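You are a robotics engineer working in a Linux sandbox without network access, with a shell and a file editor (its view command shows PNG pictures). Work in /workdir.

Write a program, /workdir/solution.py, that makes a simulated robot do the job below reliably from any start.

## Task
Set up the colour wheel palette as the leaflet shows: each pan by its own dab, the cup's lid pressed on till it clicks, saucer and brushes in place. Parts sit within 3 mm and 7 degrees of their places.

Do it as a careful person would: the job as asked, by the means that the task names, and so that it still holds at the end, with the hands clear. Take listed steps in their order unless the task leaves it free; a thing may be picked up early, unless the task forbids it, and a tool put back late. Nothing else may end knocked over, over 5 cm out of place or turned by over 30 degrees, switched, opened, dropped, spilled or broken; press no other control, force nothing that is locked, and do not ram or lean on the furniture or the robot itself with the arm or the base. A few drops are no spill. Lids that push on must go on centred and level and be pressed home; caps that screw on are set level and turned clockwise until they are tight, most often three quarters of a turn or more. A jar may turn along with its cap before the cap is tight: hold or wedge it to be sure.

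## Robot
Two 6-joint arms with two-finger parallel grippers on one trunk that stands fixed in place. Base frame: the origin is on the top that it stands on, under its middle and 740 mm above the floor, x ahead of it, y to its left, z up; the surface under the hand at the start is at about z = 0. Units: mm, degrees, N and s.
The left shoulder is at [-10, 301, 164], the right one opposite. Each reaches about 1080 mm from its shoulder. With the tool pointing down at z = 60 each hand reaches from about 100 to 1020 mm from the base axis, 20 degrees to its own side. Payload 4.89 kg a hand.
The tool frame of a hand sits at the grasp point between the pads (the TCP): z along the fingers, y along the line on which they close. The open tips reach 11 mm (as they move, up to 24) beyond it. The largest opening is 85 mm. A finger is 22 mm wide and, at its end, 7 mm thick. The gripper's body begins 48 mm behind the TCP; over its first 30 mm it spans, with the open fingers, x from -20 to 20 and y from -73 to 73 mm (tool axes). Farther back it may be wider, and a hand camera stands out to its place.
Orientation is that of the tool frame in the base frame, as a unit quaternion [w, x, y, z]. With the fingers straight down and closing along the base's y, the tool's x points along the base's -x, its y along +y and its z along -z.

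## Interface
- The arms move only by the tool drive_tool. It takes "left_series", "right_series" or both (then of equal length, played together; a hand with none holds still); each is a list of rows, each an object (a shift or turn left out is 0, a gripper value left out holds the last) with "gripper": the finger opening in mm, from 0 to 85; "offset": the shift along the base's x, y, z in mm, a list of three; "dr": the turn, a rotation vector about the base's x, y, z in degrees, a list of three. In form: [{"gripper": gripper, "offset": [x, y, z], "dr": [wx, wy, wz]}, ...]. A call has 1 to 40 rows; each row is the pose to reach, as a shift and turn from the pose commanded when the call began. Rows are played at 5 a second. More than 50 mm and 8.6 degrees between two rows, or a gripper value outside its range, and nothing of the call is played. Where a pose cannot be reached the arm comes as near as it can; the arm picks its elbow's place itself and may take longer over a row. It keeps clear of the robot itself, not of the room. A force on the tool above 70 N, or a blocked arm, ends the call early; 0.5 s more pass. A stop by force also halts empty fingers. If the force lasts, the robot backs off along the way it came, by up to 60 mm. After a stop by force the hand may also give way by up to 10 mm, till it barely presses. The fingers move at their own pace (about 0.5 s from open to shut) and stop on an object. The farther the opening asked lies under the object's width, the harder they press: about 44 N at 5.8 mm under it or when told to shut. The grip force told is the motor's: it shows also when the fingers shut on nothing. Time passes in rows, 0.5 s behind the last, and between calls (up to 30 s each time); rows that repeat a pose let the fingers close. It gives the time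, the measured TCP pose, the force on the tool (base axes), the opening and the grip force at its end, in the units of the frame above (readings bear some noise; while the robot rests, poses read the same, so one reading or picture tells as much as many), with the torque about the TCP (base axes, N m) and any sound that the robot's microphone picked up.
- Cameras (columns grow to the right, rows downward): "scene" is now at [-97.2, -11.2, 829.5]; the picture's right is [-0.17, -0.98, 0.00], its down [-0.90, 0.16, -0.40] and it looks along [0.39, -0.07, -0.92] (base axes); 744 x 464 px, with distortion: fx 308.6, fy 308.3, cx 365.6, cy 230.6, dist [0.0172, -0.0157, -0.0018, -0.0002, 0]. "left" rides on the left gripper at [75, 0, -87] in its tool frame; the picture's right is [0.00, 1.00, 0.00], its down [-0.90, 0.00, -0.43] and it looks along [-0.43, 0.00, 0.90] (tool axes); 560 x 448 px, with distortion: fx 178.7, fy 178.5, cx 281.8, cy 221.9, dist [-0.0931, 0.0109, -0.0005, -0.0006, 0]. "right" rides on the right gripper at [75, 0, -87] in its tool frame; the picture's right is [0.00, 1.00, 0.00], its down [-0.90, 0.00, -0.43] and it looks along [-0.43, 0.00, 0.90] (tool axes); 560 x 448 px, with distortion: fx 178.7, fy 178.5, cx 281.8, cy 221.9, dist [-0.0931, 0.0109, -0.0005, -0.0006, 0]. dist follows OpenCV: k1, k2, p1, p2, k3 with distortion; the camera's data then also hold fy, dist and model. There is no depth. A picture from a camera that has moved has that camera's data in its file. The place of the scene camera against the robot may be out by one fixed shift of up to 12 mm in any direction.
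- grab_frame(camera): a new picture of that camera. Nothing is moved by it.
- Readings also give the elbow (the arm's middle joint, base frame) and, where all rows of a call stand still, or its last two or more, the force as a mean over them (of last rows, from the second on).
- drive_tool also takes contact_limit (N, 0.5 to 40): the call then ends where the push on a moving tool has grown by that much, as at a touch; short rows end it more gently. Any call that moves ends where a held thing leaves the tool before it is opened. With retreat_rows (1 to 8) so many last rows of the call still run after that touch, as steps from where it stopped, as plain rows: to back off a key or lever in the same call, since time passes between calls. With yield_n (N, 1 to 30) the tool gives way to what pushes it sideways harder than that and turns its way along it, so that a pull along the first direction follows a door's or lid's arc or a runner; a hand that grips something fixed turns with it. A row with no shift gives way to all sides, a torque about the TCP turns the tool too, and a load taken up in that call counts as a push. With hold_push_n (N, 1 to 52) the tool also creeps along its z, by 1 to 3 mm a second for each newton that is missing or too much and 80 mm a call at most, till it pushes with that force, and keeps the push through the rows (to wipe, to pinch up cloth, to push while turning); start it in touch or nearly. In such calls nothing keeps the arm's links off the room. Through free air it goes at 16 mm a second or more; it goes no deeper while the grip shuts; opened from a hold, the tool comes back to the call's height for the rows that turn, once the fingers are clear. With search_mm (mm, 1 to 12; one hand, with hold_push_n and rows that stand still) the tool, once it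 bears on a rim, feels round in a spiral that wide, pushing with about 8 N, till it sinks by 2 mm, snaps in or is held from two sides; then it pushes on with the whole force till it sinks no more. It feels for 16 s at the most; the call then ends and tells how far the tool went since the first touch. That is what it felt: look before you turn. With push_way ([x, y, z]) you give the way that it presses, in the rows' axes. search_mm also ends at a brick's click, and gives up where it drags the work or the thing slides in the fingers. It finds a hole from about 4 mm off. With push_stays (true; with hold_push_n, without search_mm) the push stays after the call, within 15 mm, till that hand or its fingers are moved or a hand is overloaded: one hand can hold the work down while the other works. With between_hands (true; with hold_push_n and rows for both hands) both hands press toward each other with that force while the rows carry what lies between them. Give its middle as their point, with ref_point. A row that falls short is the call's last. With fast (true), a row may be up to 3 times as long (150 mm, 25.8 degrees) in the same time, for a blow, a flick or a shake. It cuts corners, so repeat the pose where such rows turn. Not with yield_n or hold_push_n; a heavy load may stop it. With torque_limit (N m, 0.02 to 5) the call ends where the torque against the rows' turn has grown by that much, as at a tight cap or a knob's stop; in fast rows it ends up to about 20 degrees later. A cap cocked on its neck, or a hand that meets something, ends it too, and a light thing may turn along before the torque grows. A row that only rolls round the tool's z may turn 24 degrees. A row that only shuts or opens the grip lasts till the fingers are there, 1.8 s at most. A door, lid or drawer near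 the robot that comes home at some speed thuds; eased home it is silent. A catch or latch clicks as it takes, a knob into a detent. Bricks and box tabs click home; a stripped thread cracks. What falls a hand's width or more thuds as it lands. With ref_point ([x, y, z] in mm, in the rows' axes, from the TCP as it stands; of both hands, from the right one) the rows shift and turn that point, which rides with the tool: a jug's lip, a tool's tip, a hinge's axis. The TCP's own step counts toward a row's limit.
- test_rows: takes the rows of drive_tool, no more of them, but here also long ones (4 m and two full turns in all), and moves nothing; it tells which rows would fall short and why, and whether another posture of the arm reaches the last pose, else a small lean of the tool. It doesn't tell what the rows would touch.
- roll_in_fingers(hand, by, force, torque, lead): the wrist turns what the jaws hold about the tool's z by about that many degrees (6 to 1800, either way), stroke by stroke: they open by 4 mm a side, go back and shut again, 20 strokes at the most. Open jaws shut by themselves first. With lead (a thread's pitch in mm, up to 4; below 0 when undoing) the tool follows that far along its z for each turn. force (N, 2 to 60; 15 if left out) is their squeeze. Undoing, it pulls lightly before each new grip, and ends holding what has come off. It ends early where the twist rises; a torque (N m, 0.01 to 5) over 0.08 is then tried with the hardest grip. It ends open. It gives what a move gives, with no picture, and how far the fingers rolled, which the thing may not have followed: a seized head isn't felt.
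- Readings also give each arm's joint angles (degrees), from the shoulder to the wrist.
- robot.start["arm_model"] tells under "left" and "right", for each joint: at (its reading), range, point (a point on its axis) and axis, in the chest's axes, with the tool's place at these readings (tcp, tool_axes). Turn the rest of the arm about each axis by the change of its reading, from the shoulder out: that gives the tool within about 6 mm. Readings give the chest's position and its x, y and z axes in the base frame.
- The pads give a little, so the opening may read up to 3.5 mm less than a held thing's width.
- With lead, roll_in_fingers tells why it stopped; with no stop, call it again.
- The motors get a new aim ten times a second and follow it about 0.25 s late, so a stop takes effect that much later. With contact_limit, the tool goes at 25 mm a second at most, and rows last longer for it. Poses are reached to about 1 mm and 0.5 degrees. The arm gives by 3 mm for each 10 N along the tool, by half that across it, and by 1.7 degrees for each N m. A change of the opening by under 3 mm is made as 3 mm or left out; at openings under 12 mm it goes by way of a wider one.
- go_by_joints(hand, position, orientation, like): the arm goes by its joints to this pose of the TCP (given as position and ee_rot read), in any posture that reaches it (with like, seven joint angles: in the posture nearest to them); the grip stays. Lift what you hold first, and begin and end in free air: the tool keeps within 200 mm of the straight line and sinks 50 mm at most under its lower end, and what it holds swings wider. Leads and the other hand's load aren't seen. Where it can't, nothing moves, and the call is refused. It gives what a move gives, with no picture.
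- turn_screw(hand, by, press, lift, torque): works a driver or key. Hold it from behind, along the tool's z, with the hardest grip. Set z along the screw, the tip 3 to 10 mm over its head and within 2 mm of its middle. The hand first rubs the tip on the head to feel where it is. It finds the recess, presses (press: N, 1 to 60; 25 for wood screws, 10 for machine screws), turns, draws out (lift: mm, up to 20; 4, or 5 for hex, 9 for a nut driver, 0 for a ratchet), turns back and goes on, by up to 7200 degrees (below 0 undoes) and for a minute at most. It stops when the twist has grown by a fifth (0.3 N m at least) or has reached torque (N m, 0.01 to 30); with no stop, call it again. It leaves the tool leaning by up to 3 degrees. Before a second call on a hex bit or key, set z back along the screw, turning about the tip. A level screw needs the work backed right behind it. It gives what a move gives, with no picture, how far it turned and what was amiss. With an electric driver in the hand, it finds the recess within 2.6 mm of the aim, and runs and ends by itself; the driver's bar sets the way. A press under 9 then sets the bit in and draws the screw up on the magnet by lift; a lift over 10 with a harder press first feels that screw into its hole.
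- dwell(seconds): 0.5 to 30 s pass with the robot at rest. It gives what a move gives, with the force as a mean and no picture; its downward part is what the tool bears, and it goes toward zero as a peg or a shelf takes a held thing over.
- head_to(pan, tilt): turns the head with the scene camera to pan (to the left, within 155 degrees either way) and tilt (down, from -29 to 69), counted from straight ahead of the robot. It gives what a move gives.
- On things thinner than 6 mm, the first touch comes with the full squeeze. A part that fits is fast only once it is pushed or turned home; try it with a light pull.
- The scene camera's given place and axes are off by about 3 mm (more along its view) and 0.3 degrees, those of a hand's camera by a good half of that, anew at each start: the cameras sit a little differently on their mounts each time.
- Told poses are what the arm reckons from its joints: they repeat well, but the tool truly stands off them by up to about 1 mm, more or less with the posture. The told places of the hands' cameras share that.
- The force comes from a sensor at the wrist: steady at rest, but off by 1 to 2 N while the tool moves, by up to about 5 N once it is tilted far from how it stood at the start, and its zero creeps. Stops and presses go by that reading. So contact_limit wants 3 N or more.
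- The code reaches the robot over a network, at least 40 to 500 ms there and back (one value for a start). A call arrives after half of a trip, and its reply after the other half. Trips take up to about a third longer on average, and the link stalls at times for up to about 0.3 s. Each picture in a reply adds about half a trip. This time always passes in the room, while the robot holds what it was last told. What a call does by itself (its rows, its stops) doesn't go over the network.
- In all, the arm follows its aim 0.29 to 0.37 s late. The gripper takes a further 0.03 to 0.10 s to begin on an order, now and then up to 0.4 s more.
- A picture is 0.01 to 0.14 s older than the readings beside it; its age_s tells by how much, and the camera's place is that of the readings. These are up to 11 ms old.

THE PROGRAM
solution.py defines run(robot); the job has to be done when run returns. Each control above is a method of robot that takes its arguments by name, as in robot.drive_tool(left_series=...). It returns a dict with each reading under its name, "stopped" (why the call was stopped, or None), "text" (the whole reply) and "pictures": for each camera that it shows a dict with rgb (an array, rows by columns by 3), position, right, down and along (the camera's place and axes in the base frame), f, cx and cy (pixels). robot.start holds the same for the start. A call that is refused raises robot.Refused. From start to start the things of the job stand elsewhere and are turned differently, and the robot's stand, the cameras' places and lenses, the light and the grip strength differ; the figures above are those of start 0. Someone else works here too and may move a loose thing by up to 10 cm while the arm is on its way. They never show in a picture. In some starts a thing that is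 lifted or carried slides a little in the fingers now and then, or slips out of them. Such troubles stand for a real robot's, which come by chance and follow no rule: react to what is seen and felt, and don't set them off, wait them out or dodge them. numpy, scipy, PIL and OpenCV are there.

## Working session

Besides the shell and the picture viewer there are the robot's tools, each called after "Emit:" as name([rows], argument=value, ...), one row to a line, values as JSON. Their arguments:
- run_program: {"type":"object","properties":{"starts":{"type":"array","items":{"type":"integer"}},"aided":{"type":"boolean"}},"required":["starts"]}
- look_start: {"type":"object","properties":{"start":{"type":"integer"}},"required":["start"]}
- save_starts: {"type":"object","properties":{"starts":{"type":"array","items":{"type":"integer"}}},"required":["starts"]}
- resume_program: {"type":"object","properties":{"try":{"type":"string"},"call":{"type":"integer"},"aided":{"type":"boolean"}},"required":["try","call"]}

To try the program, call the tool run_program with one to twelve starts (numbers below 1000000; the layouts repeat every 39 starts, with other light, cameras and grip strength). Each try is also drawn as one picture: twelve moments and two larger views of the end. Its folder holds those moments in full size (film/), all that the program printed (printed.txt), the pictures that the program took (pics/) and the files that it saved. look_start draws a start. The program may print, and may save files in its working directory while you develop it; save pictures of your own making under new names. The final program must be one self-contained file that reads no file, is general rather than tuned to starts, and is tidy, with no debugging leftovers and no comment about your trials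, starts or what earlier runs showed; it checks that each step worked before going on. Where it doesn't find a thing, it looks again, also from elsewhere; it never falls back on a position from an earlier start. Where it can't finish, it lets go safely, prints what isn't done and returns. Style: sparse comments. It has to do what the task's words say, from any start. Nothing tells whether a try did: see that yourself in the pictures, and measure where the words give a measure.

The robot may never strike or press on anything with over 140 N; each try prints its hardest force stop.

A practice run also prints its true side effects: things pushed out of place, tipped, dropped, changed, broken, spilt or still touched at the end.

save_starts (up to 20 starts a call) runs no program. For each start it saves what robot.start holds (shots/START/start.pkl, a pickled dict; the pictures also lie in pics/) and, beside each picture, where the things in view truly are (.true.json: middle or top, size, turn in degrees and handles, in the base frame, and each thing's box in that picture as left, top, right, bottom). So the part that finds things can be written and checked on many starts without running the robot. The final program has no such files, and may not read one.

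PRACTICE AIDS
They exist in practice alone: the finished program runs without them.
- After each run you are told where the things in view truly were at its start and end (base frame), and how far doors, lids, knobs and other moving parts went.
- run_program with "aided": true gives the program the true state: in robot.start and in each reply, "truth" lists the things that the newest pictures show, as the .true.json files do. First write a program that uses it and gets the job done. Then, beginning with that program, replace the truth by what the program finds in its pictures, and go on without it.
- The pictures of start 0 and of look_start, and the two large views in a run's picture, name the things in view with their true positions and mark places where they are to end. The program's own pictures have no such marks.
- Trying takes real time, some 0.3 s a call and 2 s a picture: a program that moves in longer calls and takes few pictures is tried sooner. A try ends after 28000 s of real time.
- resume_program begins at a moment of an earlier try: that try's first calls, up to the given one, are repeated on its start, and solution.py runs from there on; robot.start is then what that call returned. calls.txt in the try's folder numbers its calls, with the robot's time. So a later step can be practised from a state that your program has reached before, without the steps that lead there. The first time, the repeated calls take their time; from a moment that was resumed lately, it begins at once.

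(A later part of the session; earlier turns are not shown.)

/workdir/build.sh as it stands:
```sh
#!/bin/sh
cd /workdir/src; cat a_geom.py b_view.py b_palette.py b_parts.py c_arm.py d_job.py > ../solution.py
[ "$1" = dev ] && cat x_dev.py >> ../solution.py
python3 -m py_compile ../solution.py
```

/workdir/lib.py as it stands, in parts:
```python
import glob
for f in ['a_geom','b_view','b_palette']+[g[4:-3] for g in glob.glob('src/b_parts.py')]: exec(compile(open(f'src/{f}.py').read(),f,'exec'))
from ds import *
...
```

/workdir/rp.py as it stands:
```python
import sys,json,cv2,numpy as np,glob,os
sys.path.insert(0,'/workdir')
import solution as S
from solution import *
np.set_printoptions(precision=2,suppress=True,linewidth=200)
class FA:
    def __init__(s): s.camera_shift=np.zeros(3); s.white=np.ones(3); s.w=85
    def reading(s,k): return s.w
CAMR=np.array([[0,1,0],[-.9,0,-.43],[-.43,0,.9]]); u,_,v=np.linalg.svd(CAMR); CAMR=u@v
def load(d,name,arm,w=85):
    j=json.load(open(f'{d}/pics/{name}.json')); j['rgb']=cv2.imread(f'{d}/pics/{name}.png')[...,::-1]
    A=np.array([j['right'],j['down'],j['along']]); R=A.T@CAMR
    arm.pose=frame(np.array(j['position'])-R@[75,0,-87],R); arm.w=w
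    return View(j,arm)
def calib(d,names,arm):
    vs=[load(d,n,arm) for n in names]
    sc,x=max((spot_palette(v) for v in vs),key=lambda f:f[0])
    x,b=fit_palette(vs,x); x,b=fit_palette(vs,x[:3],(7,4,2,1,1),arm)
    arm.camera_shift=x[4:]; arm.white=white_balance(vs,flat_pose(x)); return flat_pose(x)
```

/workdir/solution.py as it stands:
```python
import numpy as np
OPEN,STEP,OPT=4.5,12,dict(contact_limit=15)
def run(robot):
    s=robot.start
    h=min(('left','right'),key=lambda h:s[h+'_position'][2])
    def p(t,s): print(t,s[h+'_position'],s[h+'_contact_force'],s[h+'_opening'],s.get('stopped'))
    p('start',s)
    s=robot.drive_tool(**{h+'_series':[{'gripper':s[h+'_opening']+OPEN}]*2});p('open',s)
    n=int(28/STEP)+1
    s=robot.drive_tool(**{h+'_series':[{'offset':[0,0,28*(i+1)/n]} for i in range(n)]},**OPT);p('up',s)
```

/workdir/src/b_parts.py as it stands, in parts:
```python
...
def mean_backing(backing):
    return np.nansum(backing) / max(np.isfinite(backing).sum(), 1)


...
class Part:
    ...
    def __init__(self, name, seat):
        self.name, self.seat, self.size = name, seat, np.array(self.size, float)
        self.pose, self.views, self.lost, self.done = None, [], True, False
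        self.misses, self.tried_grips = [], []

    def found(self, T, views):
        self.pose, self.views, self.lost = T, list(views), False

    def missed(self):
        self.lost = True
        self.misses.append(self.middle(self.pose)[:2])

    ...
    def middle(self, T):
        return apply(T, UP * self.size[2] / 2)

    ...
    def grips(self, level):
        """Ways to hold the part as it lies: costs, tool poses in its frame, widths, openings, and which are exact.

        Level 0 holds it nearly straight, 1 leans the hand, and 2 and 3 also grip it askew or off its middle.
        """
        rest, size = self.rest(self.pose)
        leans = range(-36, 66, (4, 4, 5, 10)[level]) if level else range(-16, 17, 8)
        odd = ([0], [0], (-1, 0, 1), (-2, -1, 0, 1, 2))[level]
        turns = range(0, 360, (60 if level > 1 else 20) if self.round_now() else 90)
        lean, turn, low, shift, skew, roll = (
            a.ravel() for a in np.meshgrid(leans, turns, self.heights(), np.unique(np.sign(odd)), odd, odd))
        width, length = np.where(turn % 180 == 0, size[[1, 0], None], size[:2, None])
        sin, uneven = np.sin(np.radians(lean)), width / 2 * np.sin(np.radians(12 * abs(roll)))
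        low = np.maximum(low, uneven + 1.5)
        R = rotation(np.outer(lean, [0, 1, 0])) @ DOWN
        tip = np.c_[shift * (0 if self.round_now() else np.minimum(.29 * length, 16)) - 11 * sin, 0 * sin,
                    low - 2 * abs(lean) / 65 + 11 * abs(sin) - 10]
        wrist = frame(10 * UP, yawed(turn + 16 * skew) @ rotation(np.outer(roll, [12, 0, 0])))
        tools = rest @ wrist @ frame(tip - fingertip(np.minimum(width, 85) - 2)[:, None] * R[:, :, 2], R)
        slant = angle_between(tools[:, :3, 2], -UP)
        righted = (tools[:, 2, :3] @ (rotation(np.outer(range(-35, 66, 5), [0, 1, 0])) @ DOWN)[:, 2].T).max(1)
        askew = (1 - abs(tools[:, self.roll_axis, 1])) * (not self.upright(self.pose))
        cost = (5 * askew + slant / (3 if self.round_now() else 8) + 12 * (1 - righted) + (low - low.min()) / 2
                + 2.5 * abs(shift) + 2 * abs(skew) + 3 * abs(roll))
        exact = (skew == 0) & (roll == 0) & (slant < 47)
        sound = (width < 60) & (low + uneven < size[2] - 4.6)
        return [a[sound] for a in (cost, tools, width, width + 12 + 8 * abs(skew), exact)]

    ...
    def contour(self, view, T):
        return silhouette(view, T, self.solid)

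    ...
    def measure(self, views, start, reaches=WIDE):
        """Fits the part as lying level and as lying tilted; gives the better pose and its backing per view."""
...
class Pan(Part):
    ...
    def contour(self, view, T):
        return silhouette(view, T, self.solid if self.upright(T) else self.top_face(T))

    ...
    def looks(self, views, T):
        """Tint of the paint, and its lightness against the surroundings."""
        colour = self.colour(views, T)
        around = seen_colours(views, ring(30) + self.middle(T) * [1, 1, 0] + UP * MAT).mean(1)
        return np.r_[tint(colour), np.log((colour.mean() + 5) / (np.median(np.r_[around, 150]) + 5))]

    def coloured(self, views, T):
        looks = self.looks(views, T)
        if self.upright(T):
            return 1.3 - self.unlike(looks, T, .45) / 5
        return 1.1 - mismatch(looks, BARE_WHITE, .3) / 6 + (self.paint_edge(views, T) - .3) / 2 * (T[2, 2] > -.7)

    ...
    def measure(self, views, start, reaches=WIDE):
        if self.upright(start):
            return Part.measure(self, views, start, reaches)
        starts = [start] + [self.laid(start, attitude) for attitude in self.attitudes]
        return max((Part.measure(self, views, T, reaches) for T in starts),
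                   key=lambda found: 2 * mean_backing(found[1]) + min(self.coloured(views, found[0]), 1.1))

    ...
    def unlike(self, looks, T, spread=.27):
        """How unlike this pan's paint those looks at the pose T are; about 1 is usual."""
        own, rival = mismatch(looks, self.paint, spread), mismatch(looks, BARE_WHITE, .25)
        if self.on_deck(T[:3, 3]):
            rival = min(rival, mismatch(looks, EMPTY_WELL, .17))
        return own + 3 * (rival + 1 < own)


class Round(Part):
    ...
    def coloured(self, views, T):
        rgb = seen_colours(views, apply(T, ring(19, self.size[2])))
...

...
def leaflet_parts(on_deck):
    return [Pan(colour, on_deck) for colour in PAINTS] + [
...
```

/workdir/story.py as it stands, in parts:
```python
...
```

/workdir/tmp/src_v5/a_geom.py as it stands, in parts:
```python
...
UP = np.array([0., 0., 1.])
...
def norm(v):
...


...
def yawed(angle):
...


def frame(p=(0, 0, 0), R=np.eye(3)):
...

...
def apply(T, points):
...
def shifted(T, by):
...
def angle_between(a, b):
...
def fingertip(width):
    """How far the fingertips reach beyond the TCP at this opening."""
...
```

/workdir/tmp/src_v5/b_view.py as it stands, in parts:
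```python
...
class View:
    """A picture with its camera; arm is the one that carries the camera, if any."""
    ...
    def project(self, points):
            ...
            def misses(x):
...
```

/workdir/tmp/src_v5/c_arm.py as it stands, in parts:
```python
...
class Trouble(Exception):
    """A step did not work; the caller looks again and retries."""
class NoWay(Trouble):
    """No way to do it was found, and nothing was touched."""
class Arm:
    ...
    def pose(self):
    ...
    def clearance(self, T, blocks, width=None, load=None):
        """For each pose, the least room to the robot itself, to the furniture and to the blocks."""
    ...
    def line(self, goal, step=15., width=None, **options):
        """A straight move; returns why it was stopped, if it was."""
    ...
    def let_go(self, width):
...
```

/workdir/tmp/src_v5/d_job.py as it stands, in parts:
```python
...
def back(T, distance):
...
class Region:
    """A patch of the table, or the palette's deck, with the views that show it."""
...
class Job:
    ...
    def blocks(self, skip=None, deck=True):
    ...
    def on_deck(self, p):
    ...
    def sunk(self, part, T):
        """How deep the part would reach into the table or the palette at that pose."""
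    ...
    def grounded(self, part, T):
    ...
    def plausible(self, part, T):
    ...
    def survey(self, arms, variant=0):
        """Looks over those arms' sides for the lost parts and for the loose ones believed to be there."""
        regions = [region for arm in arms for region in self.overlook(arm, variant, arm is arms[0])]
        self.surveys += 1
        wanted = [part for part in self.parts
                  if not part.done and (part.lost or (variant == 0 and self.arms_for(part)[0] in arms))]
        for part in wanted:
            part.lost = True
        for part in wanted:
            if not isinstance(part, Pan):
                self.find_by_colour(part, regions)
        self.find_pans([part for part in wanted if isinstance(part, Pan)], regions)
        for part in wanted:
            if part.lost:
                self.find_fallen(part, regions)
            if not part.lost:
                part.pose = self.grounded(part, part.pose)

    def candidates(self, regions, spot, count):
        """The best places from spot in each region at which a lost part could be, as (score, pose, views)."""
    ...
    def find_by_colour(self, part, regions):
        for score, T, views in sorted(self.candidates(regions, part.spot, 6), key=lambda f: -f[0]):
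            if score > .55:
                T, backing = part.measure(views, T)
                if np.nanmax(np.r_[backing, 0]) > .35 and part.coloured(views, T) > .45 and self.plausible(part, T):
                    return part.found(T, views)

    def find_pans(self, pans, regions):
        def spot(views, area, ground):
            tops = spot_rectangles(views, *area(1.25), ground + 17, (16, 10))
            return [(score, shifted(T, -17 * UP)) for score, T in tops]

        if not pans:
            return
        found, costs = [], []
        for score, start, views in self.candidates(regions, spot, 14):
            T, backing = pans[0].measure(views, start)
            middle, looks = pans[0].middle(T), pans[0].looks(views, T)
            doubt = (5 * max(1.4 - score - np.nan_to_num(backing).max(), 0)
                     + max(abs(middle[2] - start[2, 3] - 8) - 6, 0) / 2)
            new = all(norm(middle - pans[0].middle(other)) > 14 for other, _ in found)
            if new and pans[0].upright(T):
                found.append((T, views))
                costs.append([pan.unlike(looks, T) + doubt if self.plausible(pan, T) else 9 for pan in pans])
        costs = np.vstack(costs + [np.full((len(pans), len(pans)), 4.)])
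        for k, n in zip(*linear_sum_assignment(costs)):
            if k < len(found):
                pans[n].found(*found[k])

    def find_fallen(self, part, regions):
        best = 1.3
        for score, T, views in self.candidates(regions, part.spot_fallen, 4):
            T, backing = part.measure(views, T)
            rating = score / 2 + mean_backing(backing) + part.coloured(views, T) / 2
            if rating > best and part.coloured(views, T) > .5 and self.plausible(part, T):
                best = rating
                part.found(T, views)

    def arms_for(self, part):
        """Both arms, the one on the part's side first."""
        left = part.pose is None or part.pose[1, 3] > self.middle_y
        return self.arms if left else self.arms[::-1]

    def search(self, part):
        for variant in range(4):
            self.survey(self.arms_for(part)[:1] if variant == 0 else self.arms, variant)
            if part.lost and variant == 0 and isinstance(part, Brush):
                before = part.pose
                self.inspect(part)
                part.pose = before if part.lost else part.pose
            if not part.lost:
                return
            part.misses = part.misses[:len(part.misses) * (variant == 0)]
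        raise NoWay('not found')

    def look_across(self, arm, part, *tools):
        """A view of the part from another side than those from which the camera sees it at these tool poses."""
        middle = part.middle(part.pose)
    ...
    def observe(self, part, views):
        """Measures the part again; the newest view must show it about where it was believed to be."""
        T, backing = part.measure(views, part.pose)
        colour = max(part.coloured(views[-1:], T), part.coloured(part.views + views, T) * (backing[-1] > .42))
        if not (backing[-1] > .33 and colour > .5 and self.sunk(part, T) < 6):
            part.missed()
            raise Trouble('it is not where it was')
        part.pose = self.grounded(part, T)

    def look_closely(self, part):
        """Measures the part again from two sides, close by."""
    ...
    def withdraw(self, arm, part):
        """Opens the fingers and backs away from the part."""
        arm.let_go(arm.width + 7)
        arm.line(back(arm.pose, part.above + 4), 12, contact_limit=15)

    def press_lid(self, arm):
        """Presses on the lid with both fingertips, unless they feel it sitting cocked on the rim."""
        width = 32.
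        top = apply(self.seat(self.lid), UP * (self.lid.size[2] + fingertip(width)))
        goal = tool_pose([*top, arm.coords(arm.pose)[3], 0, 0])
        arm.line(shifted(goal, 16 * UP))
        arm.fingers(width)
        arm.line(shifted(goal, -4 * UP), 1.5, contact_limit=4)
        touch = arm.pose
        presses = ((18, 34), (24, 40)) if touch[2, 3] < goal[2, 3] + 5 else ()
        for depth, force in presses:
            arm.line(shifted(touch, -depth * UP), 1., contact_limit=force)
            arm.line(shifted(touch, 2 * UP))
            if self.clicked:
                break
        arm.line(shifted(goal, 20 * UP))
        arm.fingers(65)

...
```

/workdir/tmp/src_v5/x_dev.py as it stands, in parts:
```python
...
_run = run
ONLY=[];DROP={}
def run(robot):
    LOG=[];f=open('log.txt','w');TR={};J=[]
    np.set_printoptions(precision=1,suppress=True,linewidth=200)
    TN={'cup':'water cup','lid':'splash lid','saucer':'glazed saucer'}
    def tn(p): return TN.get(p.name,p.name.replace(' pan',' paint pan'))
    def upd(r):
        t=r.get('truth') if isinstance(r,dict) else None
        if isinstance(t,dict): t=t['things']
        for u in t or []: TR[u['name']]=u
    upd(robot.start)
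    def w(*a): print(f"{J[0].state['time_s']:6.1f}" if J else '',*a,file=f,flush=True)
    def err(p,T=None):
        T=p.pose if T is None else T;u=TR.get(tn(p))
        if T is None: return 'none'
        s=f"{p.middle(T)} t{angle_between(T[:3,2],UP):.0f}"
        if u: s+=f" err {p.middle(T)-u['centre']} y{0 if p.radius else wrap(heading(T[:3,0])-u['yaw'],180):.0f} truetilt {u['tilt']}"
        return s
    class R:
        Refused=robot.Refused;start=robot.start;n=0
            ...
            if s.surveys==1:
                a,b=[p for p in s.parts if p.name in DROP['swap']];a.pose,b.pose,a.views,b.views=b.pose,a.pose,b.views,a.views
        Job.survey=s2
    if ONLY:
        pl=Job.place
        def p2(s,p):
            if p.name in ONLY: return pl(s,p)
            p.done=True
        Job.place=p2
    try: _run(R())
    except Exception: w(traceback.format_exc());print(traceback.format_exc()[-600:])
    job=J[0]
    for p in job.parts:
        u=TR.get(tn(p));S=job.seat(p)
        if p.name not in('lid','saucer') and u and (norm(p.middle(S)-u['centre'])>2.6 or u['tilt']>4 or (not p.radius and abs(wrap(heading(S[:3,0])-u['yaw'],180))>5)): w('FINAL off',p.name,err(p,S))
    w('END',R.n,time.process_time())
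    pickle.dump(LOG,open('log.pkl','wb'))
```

Emit:
resume_program(try="041_start7819", call=352)

```text
start 7819: the program ran to its end; ended at 445 s after 2 calls; force stops 0; side effects: none; picture: runs/051_start7819/film.png
truly, at the start (base frame, mm): colour wheel palette middle [233.0, -28.0, 18.0], turned 4.0 degrees; blue paint pan middle [211.0, 273.0, 14.0], turned 33.0 degrees; orange paint pan middle [171.0, 225.0, 11.0], turned -96.0 degrees; black paint pan middle [175.0, 167.0, 13.0], turned -145.0 degrees; green paint pan middle [299.0, 286.0, 14.0], turned 155.0 degrees; pink paint pan middle [269.0, 216.0, 14.0], turned -80.0 degrees; grey paint pan middle [287.0, 162.0, 14.0], turned 4.0 degrees; red paint pan middle [166.0, -279.0, 11.0], turned 86.0 degrees; teal paint pan middle [197.0, -382.0, 14.0], turned -24.0 degrees; brown paint pan middle [220.0, -471.0, 14.0], turned 66.0 degrees; yellow paint pan middle [283.0, -270.0, 14.0], turned 44.0 degrees; purple paint pan middle [278.0, -353.0, 14.0], turned 147.0 degrees; beige paint pan middle [388.0, -487.0, 11.0], turned -19.0 degrees; wash brush middle [362.0, -382.0, 76.0], turned -90.0 degrees; quill brush middle [362.0, -444.0, 76.0], turned -90.0 degrees; water cup middle [362.0, 162.0, 28.0], turned -90.0 degrees
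truly, at the end (base frame, mm): colour wheel palette middle [233.0, -28.0, 18.0], turned 4.0 degrees; blue paint pan middle [285.0, -87.0, 17.0], turned -56.0 degrees; black paint pan middle [175.0, 167.0, 13.0], turned -145.0 degrees; green paint pan middle [213.0, -92.0, 17.0], turned 64.0 degrees; pink paint pan middle [317.0, -21.0, 17.0], turned -176.0 degrees; grey paint pan middle [205.0, 33.0, 17.0], turned -56.0 degrees; teal paint pan middle [250.0, -99.0, 17.0], turned 94.0 degrees; brown paint pan middle [220.0, -471.0, 14.0], turned 66.0 degrees; purple paint pan middle [310.0, -59.0, 17.0], turned 154.0 degrees; beige paint pan middle [186.0, -67.0, 17.0], turned 34.0 degrees; wash brush middle [362.0, -382.0, 76.0], turned -90.0 degrees; quill brush middle [362.0, -444.0, 76.0], turned -90.0 degrees; water cup middle [362.0, 162.0, 28.0], turned -90.0 degrees; glazed saucer middle [390.0, -320.0, 15.0], turned 83.0 degrees; splash lid middle [352.0, 232.0, 12.0], turned 50.0 degrees; pan board middle [292.0, 230.0, 3.0], turned -90.0 degrees
start [205.5, 33.1, 39.7] [-0.1, 0.3, 0.5] 22.0 stopped in row 10 (left hand): the force on the tool changed by as much as was asked; the commanded pose now lies on the row's line, as far along as the tool got
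open [205.5, 33.1, 39.6] [-0.4, 0.2, 1.0] 26.0 None
up [205.2, 33.2, 68.0] [0.3, 0.9, -0.9] 26.4 None
```

```bash
cd /workdir && python3 - <<'EOF'
p='src/d_job.py'; s=open(p).read()
old=s[s.index('        """Opens the fingers and backs away from the part."""'):s.index("    def press_lid(self, arm):")]
new='''        """Opens the fingers and backs away from the part; less widely and more slowly beside a neighbour."""
        tight = arm.clearance(arm.pose, self.blocks(part, deck=False), arm.width + 7, np.zeros((0, 4)))[0] < 3
        arm.let_go(arm.width + (4.5 if tight else 7))
        goal = back(arm.pose, part.above + 4)
        if tight or arm.line(goal, 12, contact_limit=15):
            arm.line(goal, 2.5, contact_limit=15)

'''
s=s.replace(old,new); open(p,'w').write(s)
p='src/x_dev.py'; s=open(p).read()
s=s.replace("    upd(robot.start)\n","""    if 'scene' not in robot.start.get('pictures',{}):
        robot.start.setdefault('pictures',{}).update({c:robot.grab_frame(camera=c)['pictures'][c] for c in ('scene','left','right')})
    upd(robot.start)
""")
open(p,'w').write(s)
EOF
./build.sh dev; sed -i "s/^ONLY=\[\];DROP={}/ONLY=['beige pan'];DROP={}/" solution.py; grep -n "^ONLY" solution.py
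```

```text
1734:ONLY=['beige pan'];DROP={}
```

Emit:
resume_program(try="041_start7822", call=272, aided=true)

```text
start 7822: the program ran to its end; ended at 1666 s after 726 calls; force stops 0; side effects: none; picture: runs/052_start7822/film.png
truly, at the start (base frame, mm): colour wheel palette middle [314.0, -77.0, 18.0], turned -88.0 degrees; blue paint pan middle [217.0, 298.0, 14.0], turned 2.0 degrees; orange paint pan middle [235.0, 226.0, 14.0], turned -122.0 degrees; black paint pan middle [217.0, 162.0, 14.0], turned 12.0 degrees; green paint pan middle [268.0, 315.0, 14.0], turned 123.0 degrees; pink paint pan middle [332.0, 207.0, 14.0], turned -123.0 degrees; grey paint pan middle [304.0, 154.0, 14.0], turned -72.0 degrees; red paint pan middle [183.0, -285.0, 14.0], turned -63.0 degrees; teal paint pan middle [206.0, -351.0, 14.0], turned -103.0 degrees; brown paint pan middle [196.0, -425.0, 14.0], turned -114.0 degrees; yellow paint pan middle [300.0, -279.0, 14.0], turned 22.0 degrees; purple paint pan middle [266.0, -381.0, 14.0], turned -87.0 degrees; beige paint pan middle [285.0, -485.0, 11.0], turned 175.0 degrees; wash brush middle [362.0, -382.0, 76.0], turned -90.0 degrees; quill brush middle [362.0, -444.0, 76.0], turned -90.0 degrees; water cup middle [374.0, 137.0, 28.0], turned -121.0 degrees
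truly, at the end (base frame, mm): colour wheel palette middle [307.0, -83.0, 18.0], turned -85.0 degrees; blue paint pan middle [249.0, -136.0, 17.0], turned -145.0 degrees; orange paint pan middle [373.0, -125.0, 17.0], turned 155.0 degrees; black paint pan middle [217.0, 162.0, 14.0], turned 12.0 degrees; green paint pan middle [268.0, 315.0, 14.0], turned 123.0 degrees; pink paint pan middle [314.0, -166.0, 17.0], turned 95.0 degrees; grey paint pan middle [304.0, 154.0, 14.0], turned -72.0 degrees; red paint pan middle [350.0, -154.0, 17.0], turned 125.0 degrees; teal paint pan middle [206.0, -351.0, 14.0], turned -103.0 degrees; brown paint pan middle [196.0, -425.0, 14.0], turned -114.0 degrees; yellow paint pan middle [380.0, -89.0, 17.0], turned 5.0 degrees; purple paint pan middle [278.0, -160.0, 17.0], turned -115.0 degrees; beige paint pan middle [267.0, -36.0, 17.0], turned -55.0 degrees; wash brush middle [362.0, -382.0, 76.0], turned -90.0 degrees; quill brush middle [362.0, -444.0, 76.0], turned -90.0 degrees; water cup middle [374.0, 137.0, 28.0], turned -121.0 degrees
beige pan: it is not where it was
beige pan: it is not where it was
beige pan: it does not go in
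beige pan: stopped on the way: stopped in row 4 (right hand): the held thing left the tool; the commanded pose is now the measured one
Not done: green pan, teal pan, grey pan, black pan, brown pan, cup, lid, saucer, quill brush, wash brush
```

```bash
cd /workdir && ./build.sh; grep -v "SEATED\|?seat" runs/052_start7822/log.txt | cut -c1-220 | head -120; python3 story.py runs/052_start7822 0 560 8
```

```text
 494.6 survey [313.5 -92.5 -89.5] [array([-2.4, -1. ,  2.7]), array([-0.9, -0.7, -4. ])] lost ['red pan', 'orange pan', 'yellow pan', 'blue pan', 'purple pan', 'pink pan', 'beige pan']
 548.3 survey [315.4 -93.5 -89.3] [array([-2.4, -1. ,  2.7]), array([-0.9, -0.7, -4. ])] lost ['red pan', 'orange pan', 'yellow pan', 'blue pan', 'purple pan', 'pink pan', 'beige pan']
 596.4 survey [313.7 -92.4 -89.6] [array([-2.4, -1. ,  2.7]), array([-0.9, -0.7, -4. ])] lost ['red pan', 'orange pan', 'yellow pan', 'blue pan', 'purple pan', 'pink pan'] 
      beige pan [339.5  17.1  13.2] t180 err [-12.5 550.1  -3.8] y13 truetilt 90
 621.8 !! observe beige pan it is not where it was
 621.8    #78 {'contact_limit': 15} z 125.9 F [-0.1, 0.4, 0.5] o 85.2 None []
 647.8 survey [315.4 -93.6 -89.4] [array([-2.4, -1. ,  2.7]), array([-0.9, -0.7, -4. ])] lost ['red pan', 'orange pan', 'yellow pan', 'blue pan', 'purple pan', 'pink pan', 'beige pan']
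 698.6 survey [313.9 -92.2 -89.6] [array([-2.4, -1. ,  2.7]), array([-0.9, -0.7, -4. ])] lost ['red pan', 'orange pan', 'yellow pan', 'blue pan', 'purple pan', 'pink pan', 'beige pan']
 749.4 survey [313.3 -92.  -89.6] [array([-2.4, -1. ,  2.7]), array([-0.9, -0.7, -4. ])] lost ['red pan', 'orange pan', 'yellow pan', 'blue pan', 'purple pan', 'pink pan'] 
      beige pan [445.7  51.8  15.5] t119 err [ 93.7 584.8  -1.5] y-22 truetilt 90
 786.5 !! observe beige pan it is not where it was
 786.5    #146 {'contact_limit': 15} z 132.3 F [-0.4, 0.3, 0.5] o 85.2 None []
 817.3 survey [315.5 -93.5 -89.3] [array([-2.4, -1. ,  2.7]), array([-0.9, -0.7, -4. ])] lost ['red pan', 'orange pan', 'yellow pan', 'blue pan', 'purple pan', 'pink pan', 'beige pan']
 867.0 survey [313.6 -92.1 -89.8] [array([-2.4, -1. ,  2.7]), array([-0.9, -0.7, -4. ])] lost ['red pan', 'orange pan', 'yellow pan', 'blue pan', 'purple pan', 'pink pan', 'beige pan']
 914.5 survey [313.3 -92.3 -89.6] [array([-2.4, -1. ,  2.7]), array([-0.9, -0.7, -4. ])] lost ['red pan', 'orange pan', 'yellow pan', 'blue pan', 'purple pan', 'pink pan', 'beige pan']
 962.0 survey [313.3 -92.3 -89.6] [array([-2.4, -1. ,  2.7]), array([-0.9, -0.7, -4. ])] lost ['red pan', 'orange pan', 'yellow pan', 'blue pan', 'purple pan', 'pink pan']
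 985.2   obs [ 350.6 -532.7   18.8] t90 err [-1.4  0.3  1.8] y2 truetilt 90 b [60. 51. 70.] c 1.1
 991.2 reach #236 beige pan right [ 359.9 -540.3   28.4  -39.3   40.5   49.5] slant 26 22.0 True
 991.2   obs [ 351.4 -533.5   16.5] t90 err [-0.6 -0.5 -0.5] y9 truetilt 90 b [65. 77.] c 1.07
 993.7 reach #240 beige pan right [ 360.4 -541.4   27.6  -41.3   42.2   48.1] slant 26 22.0 True
 993.7   obs [ 351.4 -533.4   16.5] t90 err [-0.6 -0.4 -0.5] y17 truetilt 90 b [59. 44. 49.] c 1.15
 996.0    #243 {'contact_limit': 6} z 27.9 F [2.2, 1.0, -0.8] o 33.7 None []
1001.7   picked 21.9 17.6 [-1.6 -0.4 22.6]
1008.3   in hand [-0.8 -0.4 22.7] [277.1 -29.5  44.7] t1 err [-0.9 -0.5 -0.3] y-0 truetilt 0 pal [313.3 -92.2 -89.6]
1010.2    #251 {'contact_limit': 4} z 40.9 F [-1.1, -0.3, 2.5] o 21.9  row 3 :  []
1011.5    #252 {'contact_limit': 7} z 40.9 F [-1.1, -0.5, 2.3] o 21.9  row 3 :  []
1013.0    #253 {'hold_push_n': 8, 'search_mm': 4, 'push_way': [0, 0, -1]} z 40.7 F [-2.0, 1.5, 7.3] o 21.9 None ['the right tool went since the first touch: [3.2, 2.0, -0.2]']
1031.7   in hand [-0.7 -0.3 22.8] [276.9 -30.3  43.2] t0 err [-1.1 -0.3  0.2] y0 truetilt 1 pal [310.5 -94.3 -87.3]
1033.4    #257 {'contact_limit': 4} z 41.0 F [-1.7, -0.2, 2.6] o 21.9  row 3 :  []
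1034.6    #258 {'contact_limit': 7} z 41.0 F [-1.7, 0.0, 2.3] o 21.9  row 3 :  []
1036.1    #259 {'hold_push_n': 8, 'search_mm': 8, 'push_way': [0, 0, -1]} z 40.7 F [2.9, 0.8, 10.5] o 21.9 None ['the right tool went since the first touch: [4.4, -5.5, -0.3]']
1054.8 !! insert beige pan it does not go in
1061.4    #264 {'contact_limit': 4} z 26.4 F [-0.5, 0.4, 1.4] o 21.9  row 18 :  []
1067.2    #266 {'contact_limit': 15} z 53.6 F [-0.8, 0.0, 1.0] o 26.0 None []
1070.6   aside done
1070.6    #267 {'contact_limit': 15} z 93.0 F [-1.0, 0.3, 1.1] o 26.0 None []
1075.4   obs [ 490.9 -485.3    8.6] t0 err [-0.1  0.7  0.6] y-0 truetilt 0 b [58.] c 1.24
1078.2 reach #273 beige pan right [ 490.9 -485.3   30.9  -60.1    0.    -0. ] slant 0 22.0 True
1078.2   obs [ 490.9 -485.4    8.9] t0 err [-0.1  0.6  0.9] y-0 truetilt 0 b [55. 51.] c 1.17
1081.0    #277 {'contact_limit': 6} z 31.5 F [0.6, 0.1, 1.5] o 34.0 None []
1085.5   picked 21.9 16.8 [ 0.3  0.  30.9]
1085.5    #281 {} z 147.8 F [-0.8, -0.3, 0.6] o 17.2  row 4 : the held thing left the tool []
1087.1 !! insert beige pan stopped on the way: stopped in row 4 (right hand): the held thing left the tool; the commanded pose is now the measured one
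1112.5 survey [306.9 -95.4 -85.4] [array([-2.4, -1. ,  2.7]), array([-0.9, -0.7, -4. ])] lost ['red pan', 'orange pan', 'yellow pan', 'blue pan', 'purple pan', 'pink pan']
1123.4   obs [ 484.3 -480.8    9.5] t0 err [-0.7 -0.8  1.5] y-0 truetilt 0 b [57. 59. 59.] c 1.26
1127.7 reach #305 beige pan right [ 484.3 -480.8   31.  -160.1    0.     0. ] slant 0 34.0 True
1127.7   obs [ 484.3 -480.1    8.3] t0 err [-0.7 -0.1  0.3] y-0 truetilt 0 b [54. 60.] c 1.1
1129.4    #308 {'contact_limit': 6} z 29.8 F [-0.7, -0.1, 0.5] o 46.4 None []
1134.0   picked 34.0 17.7 [-0.1 -0.2 29.5]
1142.4   in hand [ 0.7  0.  29.6] [265.4 -37.2  44.4] t1 err [-0.6 -0.2  0.4] y-0 truetilt 0 pal [307.5 -95.4 -85.2]
1144.3    #317 {'contact_limit': 4} z 38.9 F [-0.2, 0.1, 1.8] o 34.0  row 11 :  []
1147.3   home [-0.5  0.   0.3]
1148.8    #319 {'contact_limit': 15} z 66.9 F [-0.6, 0.1, 0.6] o 41.1 None []
1153.4   EXAM ok beige pan [-0.4 -0.1 -0.8] [265.7 -36.2  16.2] t0 err [-1.3 -0.2 -0.8] y-0 truetilt 0 [67. 67.] 1.2
1189.5   EXAM ok beige pan [ 0.   0.1 -0. ] [267.1 -37.7  17. ] t0 err [ 0.1 -1.7 -0. ] y-0 truetilt 0 [72. 77.] 1.1
1312.5   review done
1345.5   EXAM ok beige pan [ 0.1  0.  -0.6] [267.3 -37.4  16.4] t0 err [ 0.3 -1.4 -0.6] y0 truetilt 0 [62. 62.] 1.11
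1489.2   review done
1517.5   EXAM ok beige pan [-0.1  0.1 -0.7] [267.1 -37.4  16.3] t0 err [ 0.1 -1.4 -0.7] y1 truetilt 0 [71. 69.] 1.12
1660.2   review done
1666.3 FINAL off green pan [242.  -64.5  17. ] t0 err [ -26.  -379.5    3. ] y32 truetilt 0
1666.3 FINAL off teal pan [ 235.4 -101.2   17. ] t0 err [ 29.4 249.8   3. ] y-72 truetilt 0
1666.3 FINAL off grey pan [366.3 -54.   17. ] t0 err [  62.3 -208.     3. ] y-73 truetilt 0
1666.3 FINAL off black pan [337.8 -30.   17. ] t0 err [ 120.8 -192.     3. ] y53 truetilt 0
1666.3 FINAL off brown pan [301.1 -23.4  17. ] t0 err [105.1 401.6   3. ] y29 truetilt 0
1666.3 FINAL off cup [307.2 -95.2  31. ] t0 err [ -66.8 -232.2    3. ] y0 truetilt 0
1666.3 FINAL off quill brush [ 284.6 -221.1   79. ] t0 err [-77.4 222.9   3. ] y0 truetilt 0
1666.3 FINAL off wash brush [ 350.5 -215.5   79. ] t0 err [-11.5 166.5   3. ] y0 truetilt 0
1666.3 END 723 284.081467294
```

```bash
cd /workdir && cat runs/041_start7818/printed.txt; cat > t_7818.py <<'EOF'
from rp import *
import warnings; warnings.simplefilter('ignore')
d='runs/041_start7818'
fs=sorted([os.path.basename(f)[:-4] for f in glob.glob(d+'/pics/*.png')],key=lambda f:int(f.split('_')[0]))[3:]
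calls=[l.split() for l in open(d+'/calls.txt')]; g=[c for c in calls if c[3]=='grab_frame']
L=[f for f in fs if 'left' in f]
a=FA(); pal=calib(d,L[1:4],a); print(a.camera_shift,a.white,pal[:3,3])
for f,c in zip(fs,g):
    if 395<int(c[0])<460 or 640<int(c[0])<700: load(d,f,a); print(c[0],f,a.pose[:3,3].round())
j=Job.__new__(Job); j.parts=leaflet_parts(j.on_deck); j.palette=pal; j.middle_y=pal[1,3]
views=[load(d,n,a) for n in (L[0],L[4])]
j.find_pans(j.parts[:12],[Region(views,(315,j.middle_y+260),(255,300),False)])
p=j.parts[9];print(p.middle(p.pose),p.pose[:3,2],p.unlike(p.looks(views,p.pose),p.pose))
tiles=[]
for n in ('481_left','502_left','726_left'):
    v=load(d,n,a,40); T,b=p.measure(views+[v],p.pose)
    print(n,p.middle(T),T[:3,2],b,p.coloured([v],T),p.coloured(views+[v],T),p.looks([v],T),j.sunk(p,T))
    uv=v.project(p.middle(T)[None])[0]; x,y=uv.round().astype(int)
    im=cv2.resize(cv2.imread(f'{d}/pics/{n}.png')[y-40:y+40,x-40:x+40],(480,480),interpolation=cv2.INTER_CUBIC)
    for q in v.project(apply(T,p.contour(v,T)[0])): cv2.circle(im,tuple(((q-[x-40,y-40]+.5)*6).astype(int)),1,(0,0,255),-1)
    tiles.append(im)
cv2.imwrite('tmp/m.png',np.hstack(tiles))
EOF
python3 t_7818.py
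```

```text
beige pan: it slipped out of the fingers
grey pan: it is not where it was
grey pan: it is not where it was
grey pan: it is not where it was
grey pan: it is not where it was
grey pan: it is not where it was
Everything is in its place.
[-1.67 -0.73  1.63] [1.07 1.03 0.91] [273.83   5.99   0.  ]
397 441_left [237. -65.  65.]
400 444_left [291. -38.  90.]
407 451_right [ 251. -267.   88.]
412 456_right [ 251. -295.   60.]
420 465_right [263. -66.  67.]
428 473_right [265. -69.  70.]
431 476_right [ 347. -116.   90.]
436 481_left [334. 266.  86.]
440 485_left [375. 254. 220.]
443 489_left [300.  58. 125.]
446 492_left [322. -25. 125.]
449 495_left [241. -45. 125.]
453 499_left [371. 403. 221.]
456 502_left [328. 266.  87.]
643 697_right [ 400. -328.  220.]
646 700_right [ 371. -397.  220.]
649 704_left [350. 163. 221.]
652 707_left [301.  58. 125.]
655 710_left [322. -24. 126.]
658 713_left [241. -47. 126.]
662 717_left [371. 404. 221.]
665 720_right [ 350. -157.  220.]
668 723_right [ 371. -397.  219.]
671 726_left [329. 252.  85.]
676 731_left [332. 155.  56.]
684 739_left [243.  73.  69.]
689 745_left [252.  77.  69.]
692 748_left [308.  68.  90.]
695 751_left [342. 248.  87.]
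699 755_left [245. 226.  61.]
[332.43 186.29  16.31] [ 0.1  -0.54  0.84] 1.4216054950515027
481_left [330.89 186.65  20.25] [ 0. -0.  1.] [0.3  0.25 0.32] 1.0973171853120045 1.0271186243993116 [-0.01 -0.    0.04] -12.74398290812216
502_left [331.68 188.62  20.81] [ 0.06 -0.56  0.83] [0.29 0.56 0.3 ] 1.0090227734761452 1.0381013010160594 [-0.    0.    0.14] -8.93748460102308
726_left [332.03 188.72  20.96] [ 0.06 -0.56  0.82] [0.26 0.57 0.31] 0.9692803252833141 1.0315566190444827 [ 0.    0.01 -0.15] -9.303813753628969
```

View /workdir/tmp/m.png

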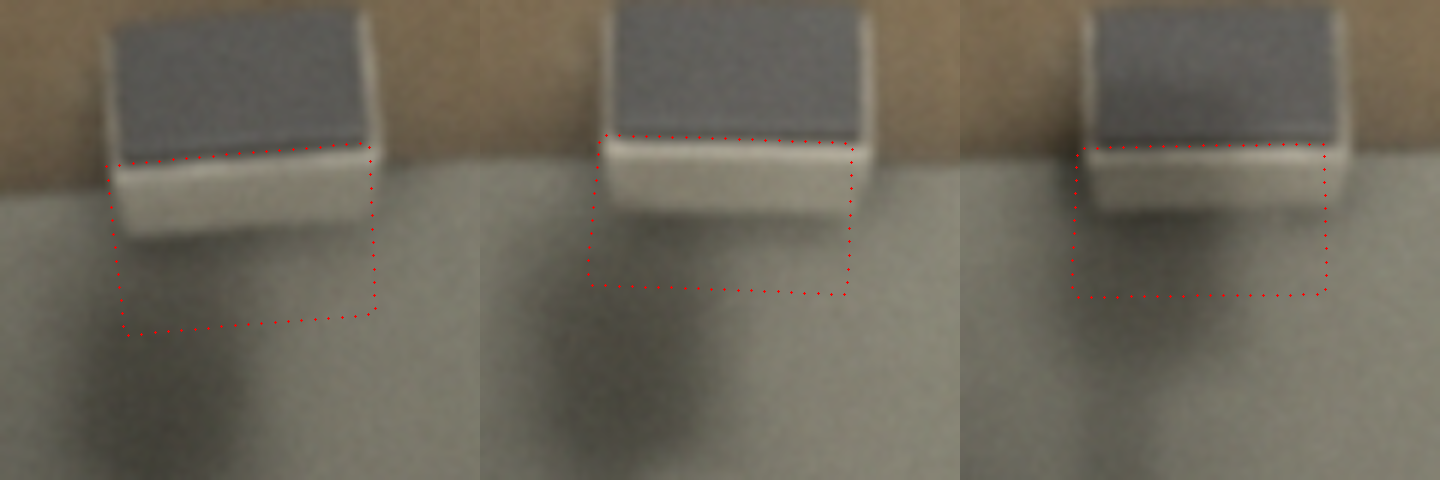

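```bash
cd /workdir && python3 - <<'EOF'
p='src/b_parts.py'; s=open(p).read()
s=s.replace("""        self.misses, self.tried_grips = [], []
""","""        self.misses, self.hunches, self.tried_grips = [], [], []
""")
s=s.replace("""    def missed(self):
""","""    def follow_hunch(self, least):
        rating, *sighting = max(self.hunches + [(least,)], key=lambda hunch: hunch[0])
        if rating > least:
            self.found(*sighting)

    def missed(self):
""")
old=s[s.index("        tools = rest @ wrist @ frame(tip - fingertip("):s.index("        slant = angle_between(tools[:, :3, 2], -UP)")]
s=s.replace(old,"""        reach = fingertip(np.minimum(width, 85) - 2)
        tools = rest @ wrist @ frame(tip - reach[:, None] * R[:, :, 2], R)
        over_rim = tools[:, 2, 3] + reach * tools[:, 2, 2] - 11 * abs(tools[:, 2, 0]) - min(self.depth, self.lows[0])
""")
s=s.replace("exact = (skew == 0) & (roll == 0) & (slant < 47)","exact = (skew == 0) & (roll == 0) & (slant < 47) & (over_rim > -2)")
open(p,'w').write(s)

p='src/d_job.py'; s=open(p).read()
s=s.replace("""        for part in wanted:
            if part.lost:
                self.find_fallen(part, regions)
            if not part.lost:
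                part.pose = self.grounded(part, part.pose)
""","""        for part in wanted:
            if part.lost:
                self.find_fallen(part, regions)
""")
s=s.replace("                    return part.found(T, views)\n","                    return part.found(self.grounded(part, T), views)\n")
s=s.replace("                found.append((T, views))\n","                found.append((self.grounded(pans[0], T), views))\n")
old=s[s.index("    def find_fallen(self"):s.index("    def arms_for(self")]
s=s.replace(old,'''    def find_fallen(self, part, regions):
        for score, T, views in self.candidates(regions, part.spot_fallen, 4):
            T, backing = part.measure(views, T)
            if part.coloured(views, T) > .5 and self.plausible(part, T):
                rating = score / 2 + mean_backing(backing) + part.coloured(views, T) / 2
                part.hunches.append((rating, self.grounded(part, T), views))
        part.follow_hunch(1.3)

    def find_beside(self, pan, view):
        """Searches a close view for a clear sight of the pan near where it was believed to be."""
        before, middle = pan.pose, pan.middle(pan.pose)
        self.find_pans([pan], [Region([view], middle[:2], (55, 55), self.on_deck(middle))])
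        if pan.lost or not pan.measure([view], pan.pose)[1][0] > .5:
            pan.pose, pan.lost = before, True

''')
s=s.replace("""        self.pose, self.views, self.lost = T, list(views), False""","""XX""")
s=s.replace("""            part.misses = part.misses[:len(part.misses) * (variant == 0)]
        raise NoWay('not found')
""","""            part.misses = part.misses[:len(part.misses) * (variant == 0)]
        part.follow_hunch(1.15)
        if part.lost:
            raise NoWay('not found')
""")
s=s.replace("""            part.missed()
            raise Trouble('it is not where it was')
""","""            part.missed()
            if isinstance(part, Pan):
                self.find_beside(part, views[-1])
            raise Trouble('it is not where it was')
""")
open(p,'w').write(s)
p='src/b_parts.py'; s=open(p).read()
s=s.replace("        self.pose, self.views, self.lost = T, list(views), False","        self.pose, self.views, self.lost, self.hunches = T, list(views), False, []")
open(p,'w').write(s)
EOF
./build.sh; ls -la runs/*/log.pkl | awk '{print $5,$9}' | tail -40
```

```text
120839853 runs/021_start42/log.pkl
102711631 runs/021_start44/log.pkl
97684950 runs/021_start50/log.pkl
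99693481 runs/021_start67/log.pkl
95660323 runs/021_start70/log.pkl
89621222 runs/021_start75/log.pkl
130907230 runs/021_start96/log.pkl
108760987 runs/022_start0/log.pkl
110767064 runs/022_start18/log.pkl
108761019 runs/022_start2/log.pkl
116811563 runs/022_start28/log.pkl
126880086 runs/022_start35/log.pkl
103725940 runs/022_start4/log.pkl
113790345 runs/022_start5/log.pkl
197360980 runs/022_start6/log.pkl
129900196 runs/023_start7/log.pkl
111776030 runs/024_start14/log.pkl
100705889 runs/024_start15/log.pkl
108753689 runs/024_start17/log.pkl
116807806 runs/024_start19/log.pkl
113791150 runs/024_start21/log.pkl
117817091 runs/024_start22/log.pkl
103720553 runs/024_start24/log.pkl
118824261 runs/024_start6/log.pkl
105736277 runs/024_start8/log.pkl
109760016 runs/025_start25/log.pkl
120845404 runs/025_start26/log.pkl
101707580 runs/025_start27/log.pkl
144004893 runs/025_start29/log.pkl
126887669 runs/025_start30/log.pkl
110773763 runs/025_start33/log.pkl
105735523 runs/025_start34/log.pkl
105732493 runs/025_start37/log.pkl
105730962 runs/025_start38/log.pkl
191323854 runs/036_start148/log.pkl
193350204 runs/036_start149/log.pkl
213479189 runs/036_start155/log.pkl
185280670 runs/036_start17/log.pkl
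209446505 runs/036_start25/log.pkl
227552572 runs/052_start7822/log.pkl
```

```bash
cd /workdir && cat >> t_7818.py <<'EOF'
P=p.pose
for n in ('481_left','502_left'):
    p.pose,p.lost=P,True; j.find_beside(p,load(d,n,a,40)); print(n,p.lost,p.middle(p.pose),p.pose[:3,2])
EOF
python3 t_7818.py | tail -2; cat > t_beside.py <<'EOF'
from rp import *
import pickle,warnings,time
from multiprocessing import Pool
warnings.simplefilter('ignore')
def one(f):
    rng=np.random.default_rng(1);out=[];LOG=pickle.load(open(f,'rb'));seen=set()
    for e in LOG:
        if not(e['tag'].startswith('look_across') and e['tag'].endswith('pan')) or e['tag'] in seen: continue
        seen.add(e['tag']);name=e['tag'][12:]
        v=View.__new__(View);v.__dict__.update(e['view']);v.rgb=v.rgb.astype(np.float32);a=FA();a.camera_shift,a.white=e['shift'],e['white'];v.arm=a
        j=Job.__new__(Job);j.parts=leaflet_parts(j.on_deck);j.palette=e['palette'];j.middle_y=j.palette[1,3]
        for p in j.parts: p.pose=e['poses'][p.name];p.lost=p.pose is None
        p=next(q for q in j.parts if q.name==name);P=p.pose
        p.pose=shifted(P,yawed(rng.uniform(0,360))[:,0]*20);p.lost=True;j.find_beside(p,v)
        out.append(('pos',name,'lost' if p.lost else 'ok' if norm((p.pose-P)[:2,3])<9 else 'WRONG'))
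        p.pose,p.lost=P,False
        for k in rng.choice([6,9,10,11],2,replace=False):
            q=j.parts[k];Q=q.pose
            if q is p or Q is None or norm((Q-P)[:2,3])<130: continue
            q.pose=shifted(P,yawed(rng.uniform(0,360))[:,0]*30);q.lost=True;j.find_beside(q,v)
            out.append(('neg',q.name,'none' if q.lost else 'FALSE'));q.pose,q.lost=Q,False
    return out
if __name__=='__main__':
    from collections import Counter
    with Pool(2) as p: r=p.map(one,sorted(glob.glob('runs/025*/log.pkl')+glob.glob('runs/036*/log.pkl'))[:10],1)
    r=sum(r,[]);print(Counter((a,c) for a,b,c in r));print(Counter(x for x in r if x[2] not in('ok','none')))
EOF
time python3 t_beside.py
```

```text
481_left False [330.87 171.04  11.65] [ 0.03 -0.52  0.85]
502_left False [331.19 171.04  11.74] [ 0.   -0.53  0.85]
Counter({('neg', 'none'): 160, ('pos', 'ok'): 107, ('pos', 'lost'): 10, ('pos', 'WRONG'): 3})
Counter({('pos', 'green pan', 'lost'): 2, ('pos', 'red pan', 'lost'): 1, ('pos', 'orange pan', 'lost'): 1, ('pos', 'yellow pan', 'lost'): 1, ('pos', 'blue pan', 'lost'): 1, ('pos', 'purple pan', 'lost'): 1, ('pos', 'pink pan', 'WRONG'): 1, ('pos', 'teal pan', 'lost'): 1, ('pos', 'grey pan', 'WRONG'): 1, ('pos', 'brown pan', 'lost'): 1, ('pos', 'black pan', 'lost'): 1, ('pos', 'beige pan', 'WRONG'): 1})
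real	2m6.244s
user	3m32.881s
sys	0m1.495s
```

```bash
cd /workdir && python3 - <<'EOF'
p='src/x_dev.py'; s=open(p).read()
s=s.replace("        Job.place=p2\n","        Job.place=p2;Job.review=lambda s:None\n")
open(p,'w').write(s)
EOF
./build.sh dev; sed -i "s/^ONLY=\[\];DROP={}/ONLY=['red pan','orange pan','yellow pan','pink pan','beige pan','grey pan'];DROP={'red pan':[(65,.25)],'orange pan':[(-60,.3)],'yellow pan':[(75,.1)],'pink pan':[(50,.1)],'beige pan':[(80,.2)],'grey pan':[(70,.1)]}/" solution.py; grep -n "^ONLY" solution.py
```

```text
1749:ONLY=['red pan','orange pan','yellow pan','pink pan','beige pan','grey pan'];DROP={'red pan':[(65,.25)],'orange pan':[(-60,.3)],'yellow pan':[(75,.1)],'pink pan':[(50,.1)],'beige pan':[(80,.2)],'grey pan':[(70,.1)]}
```

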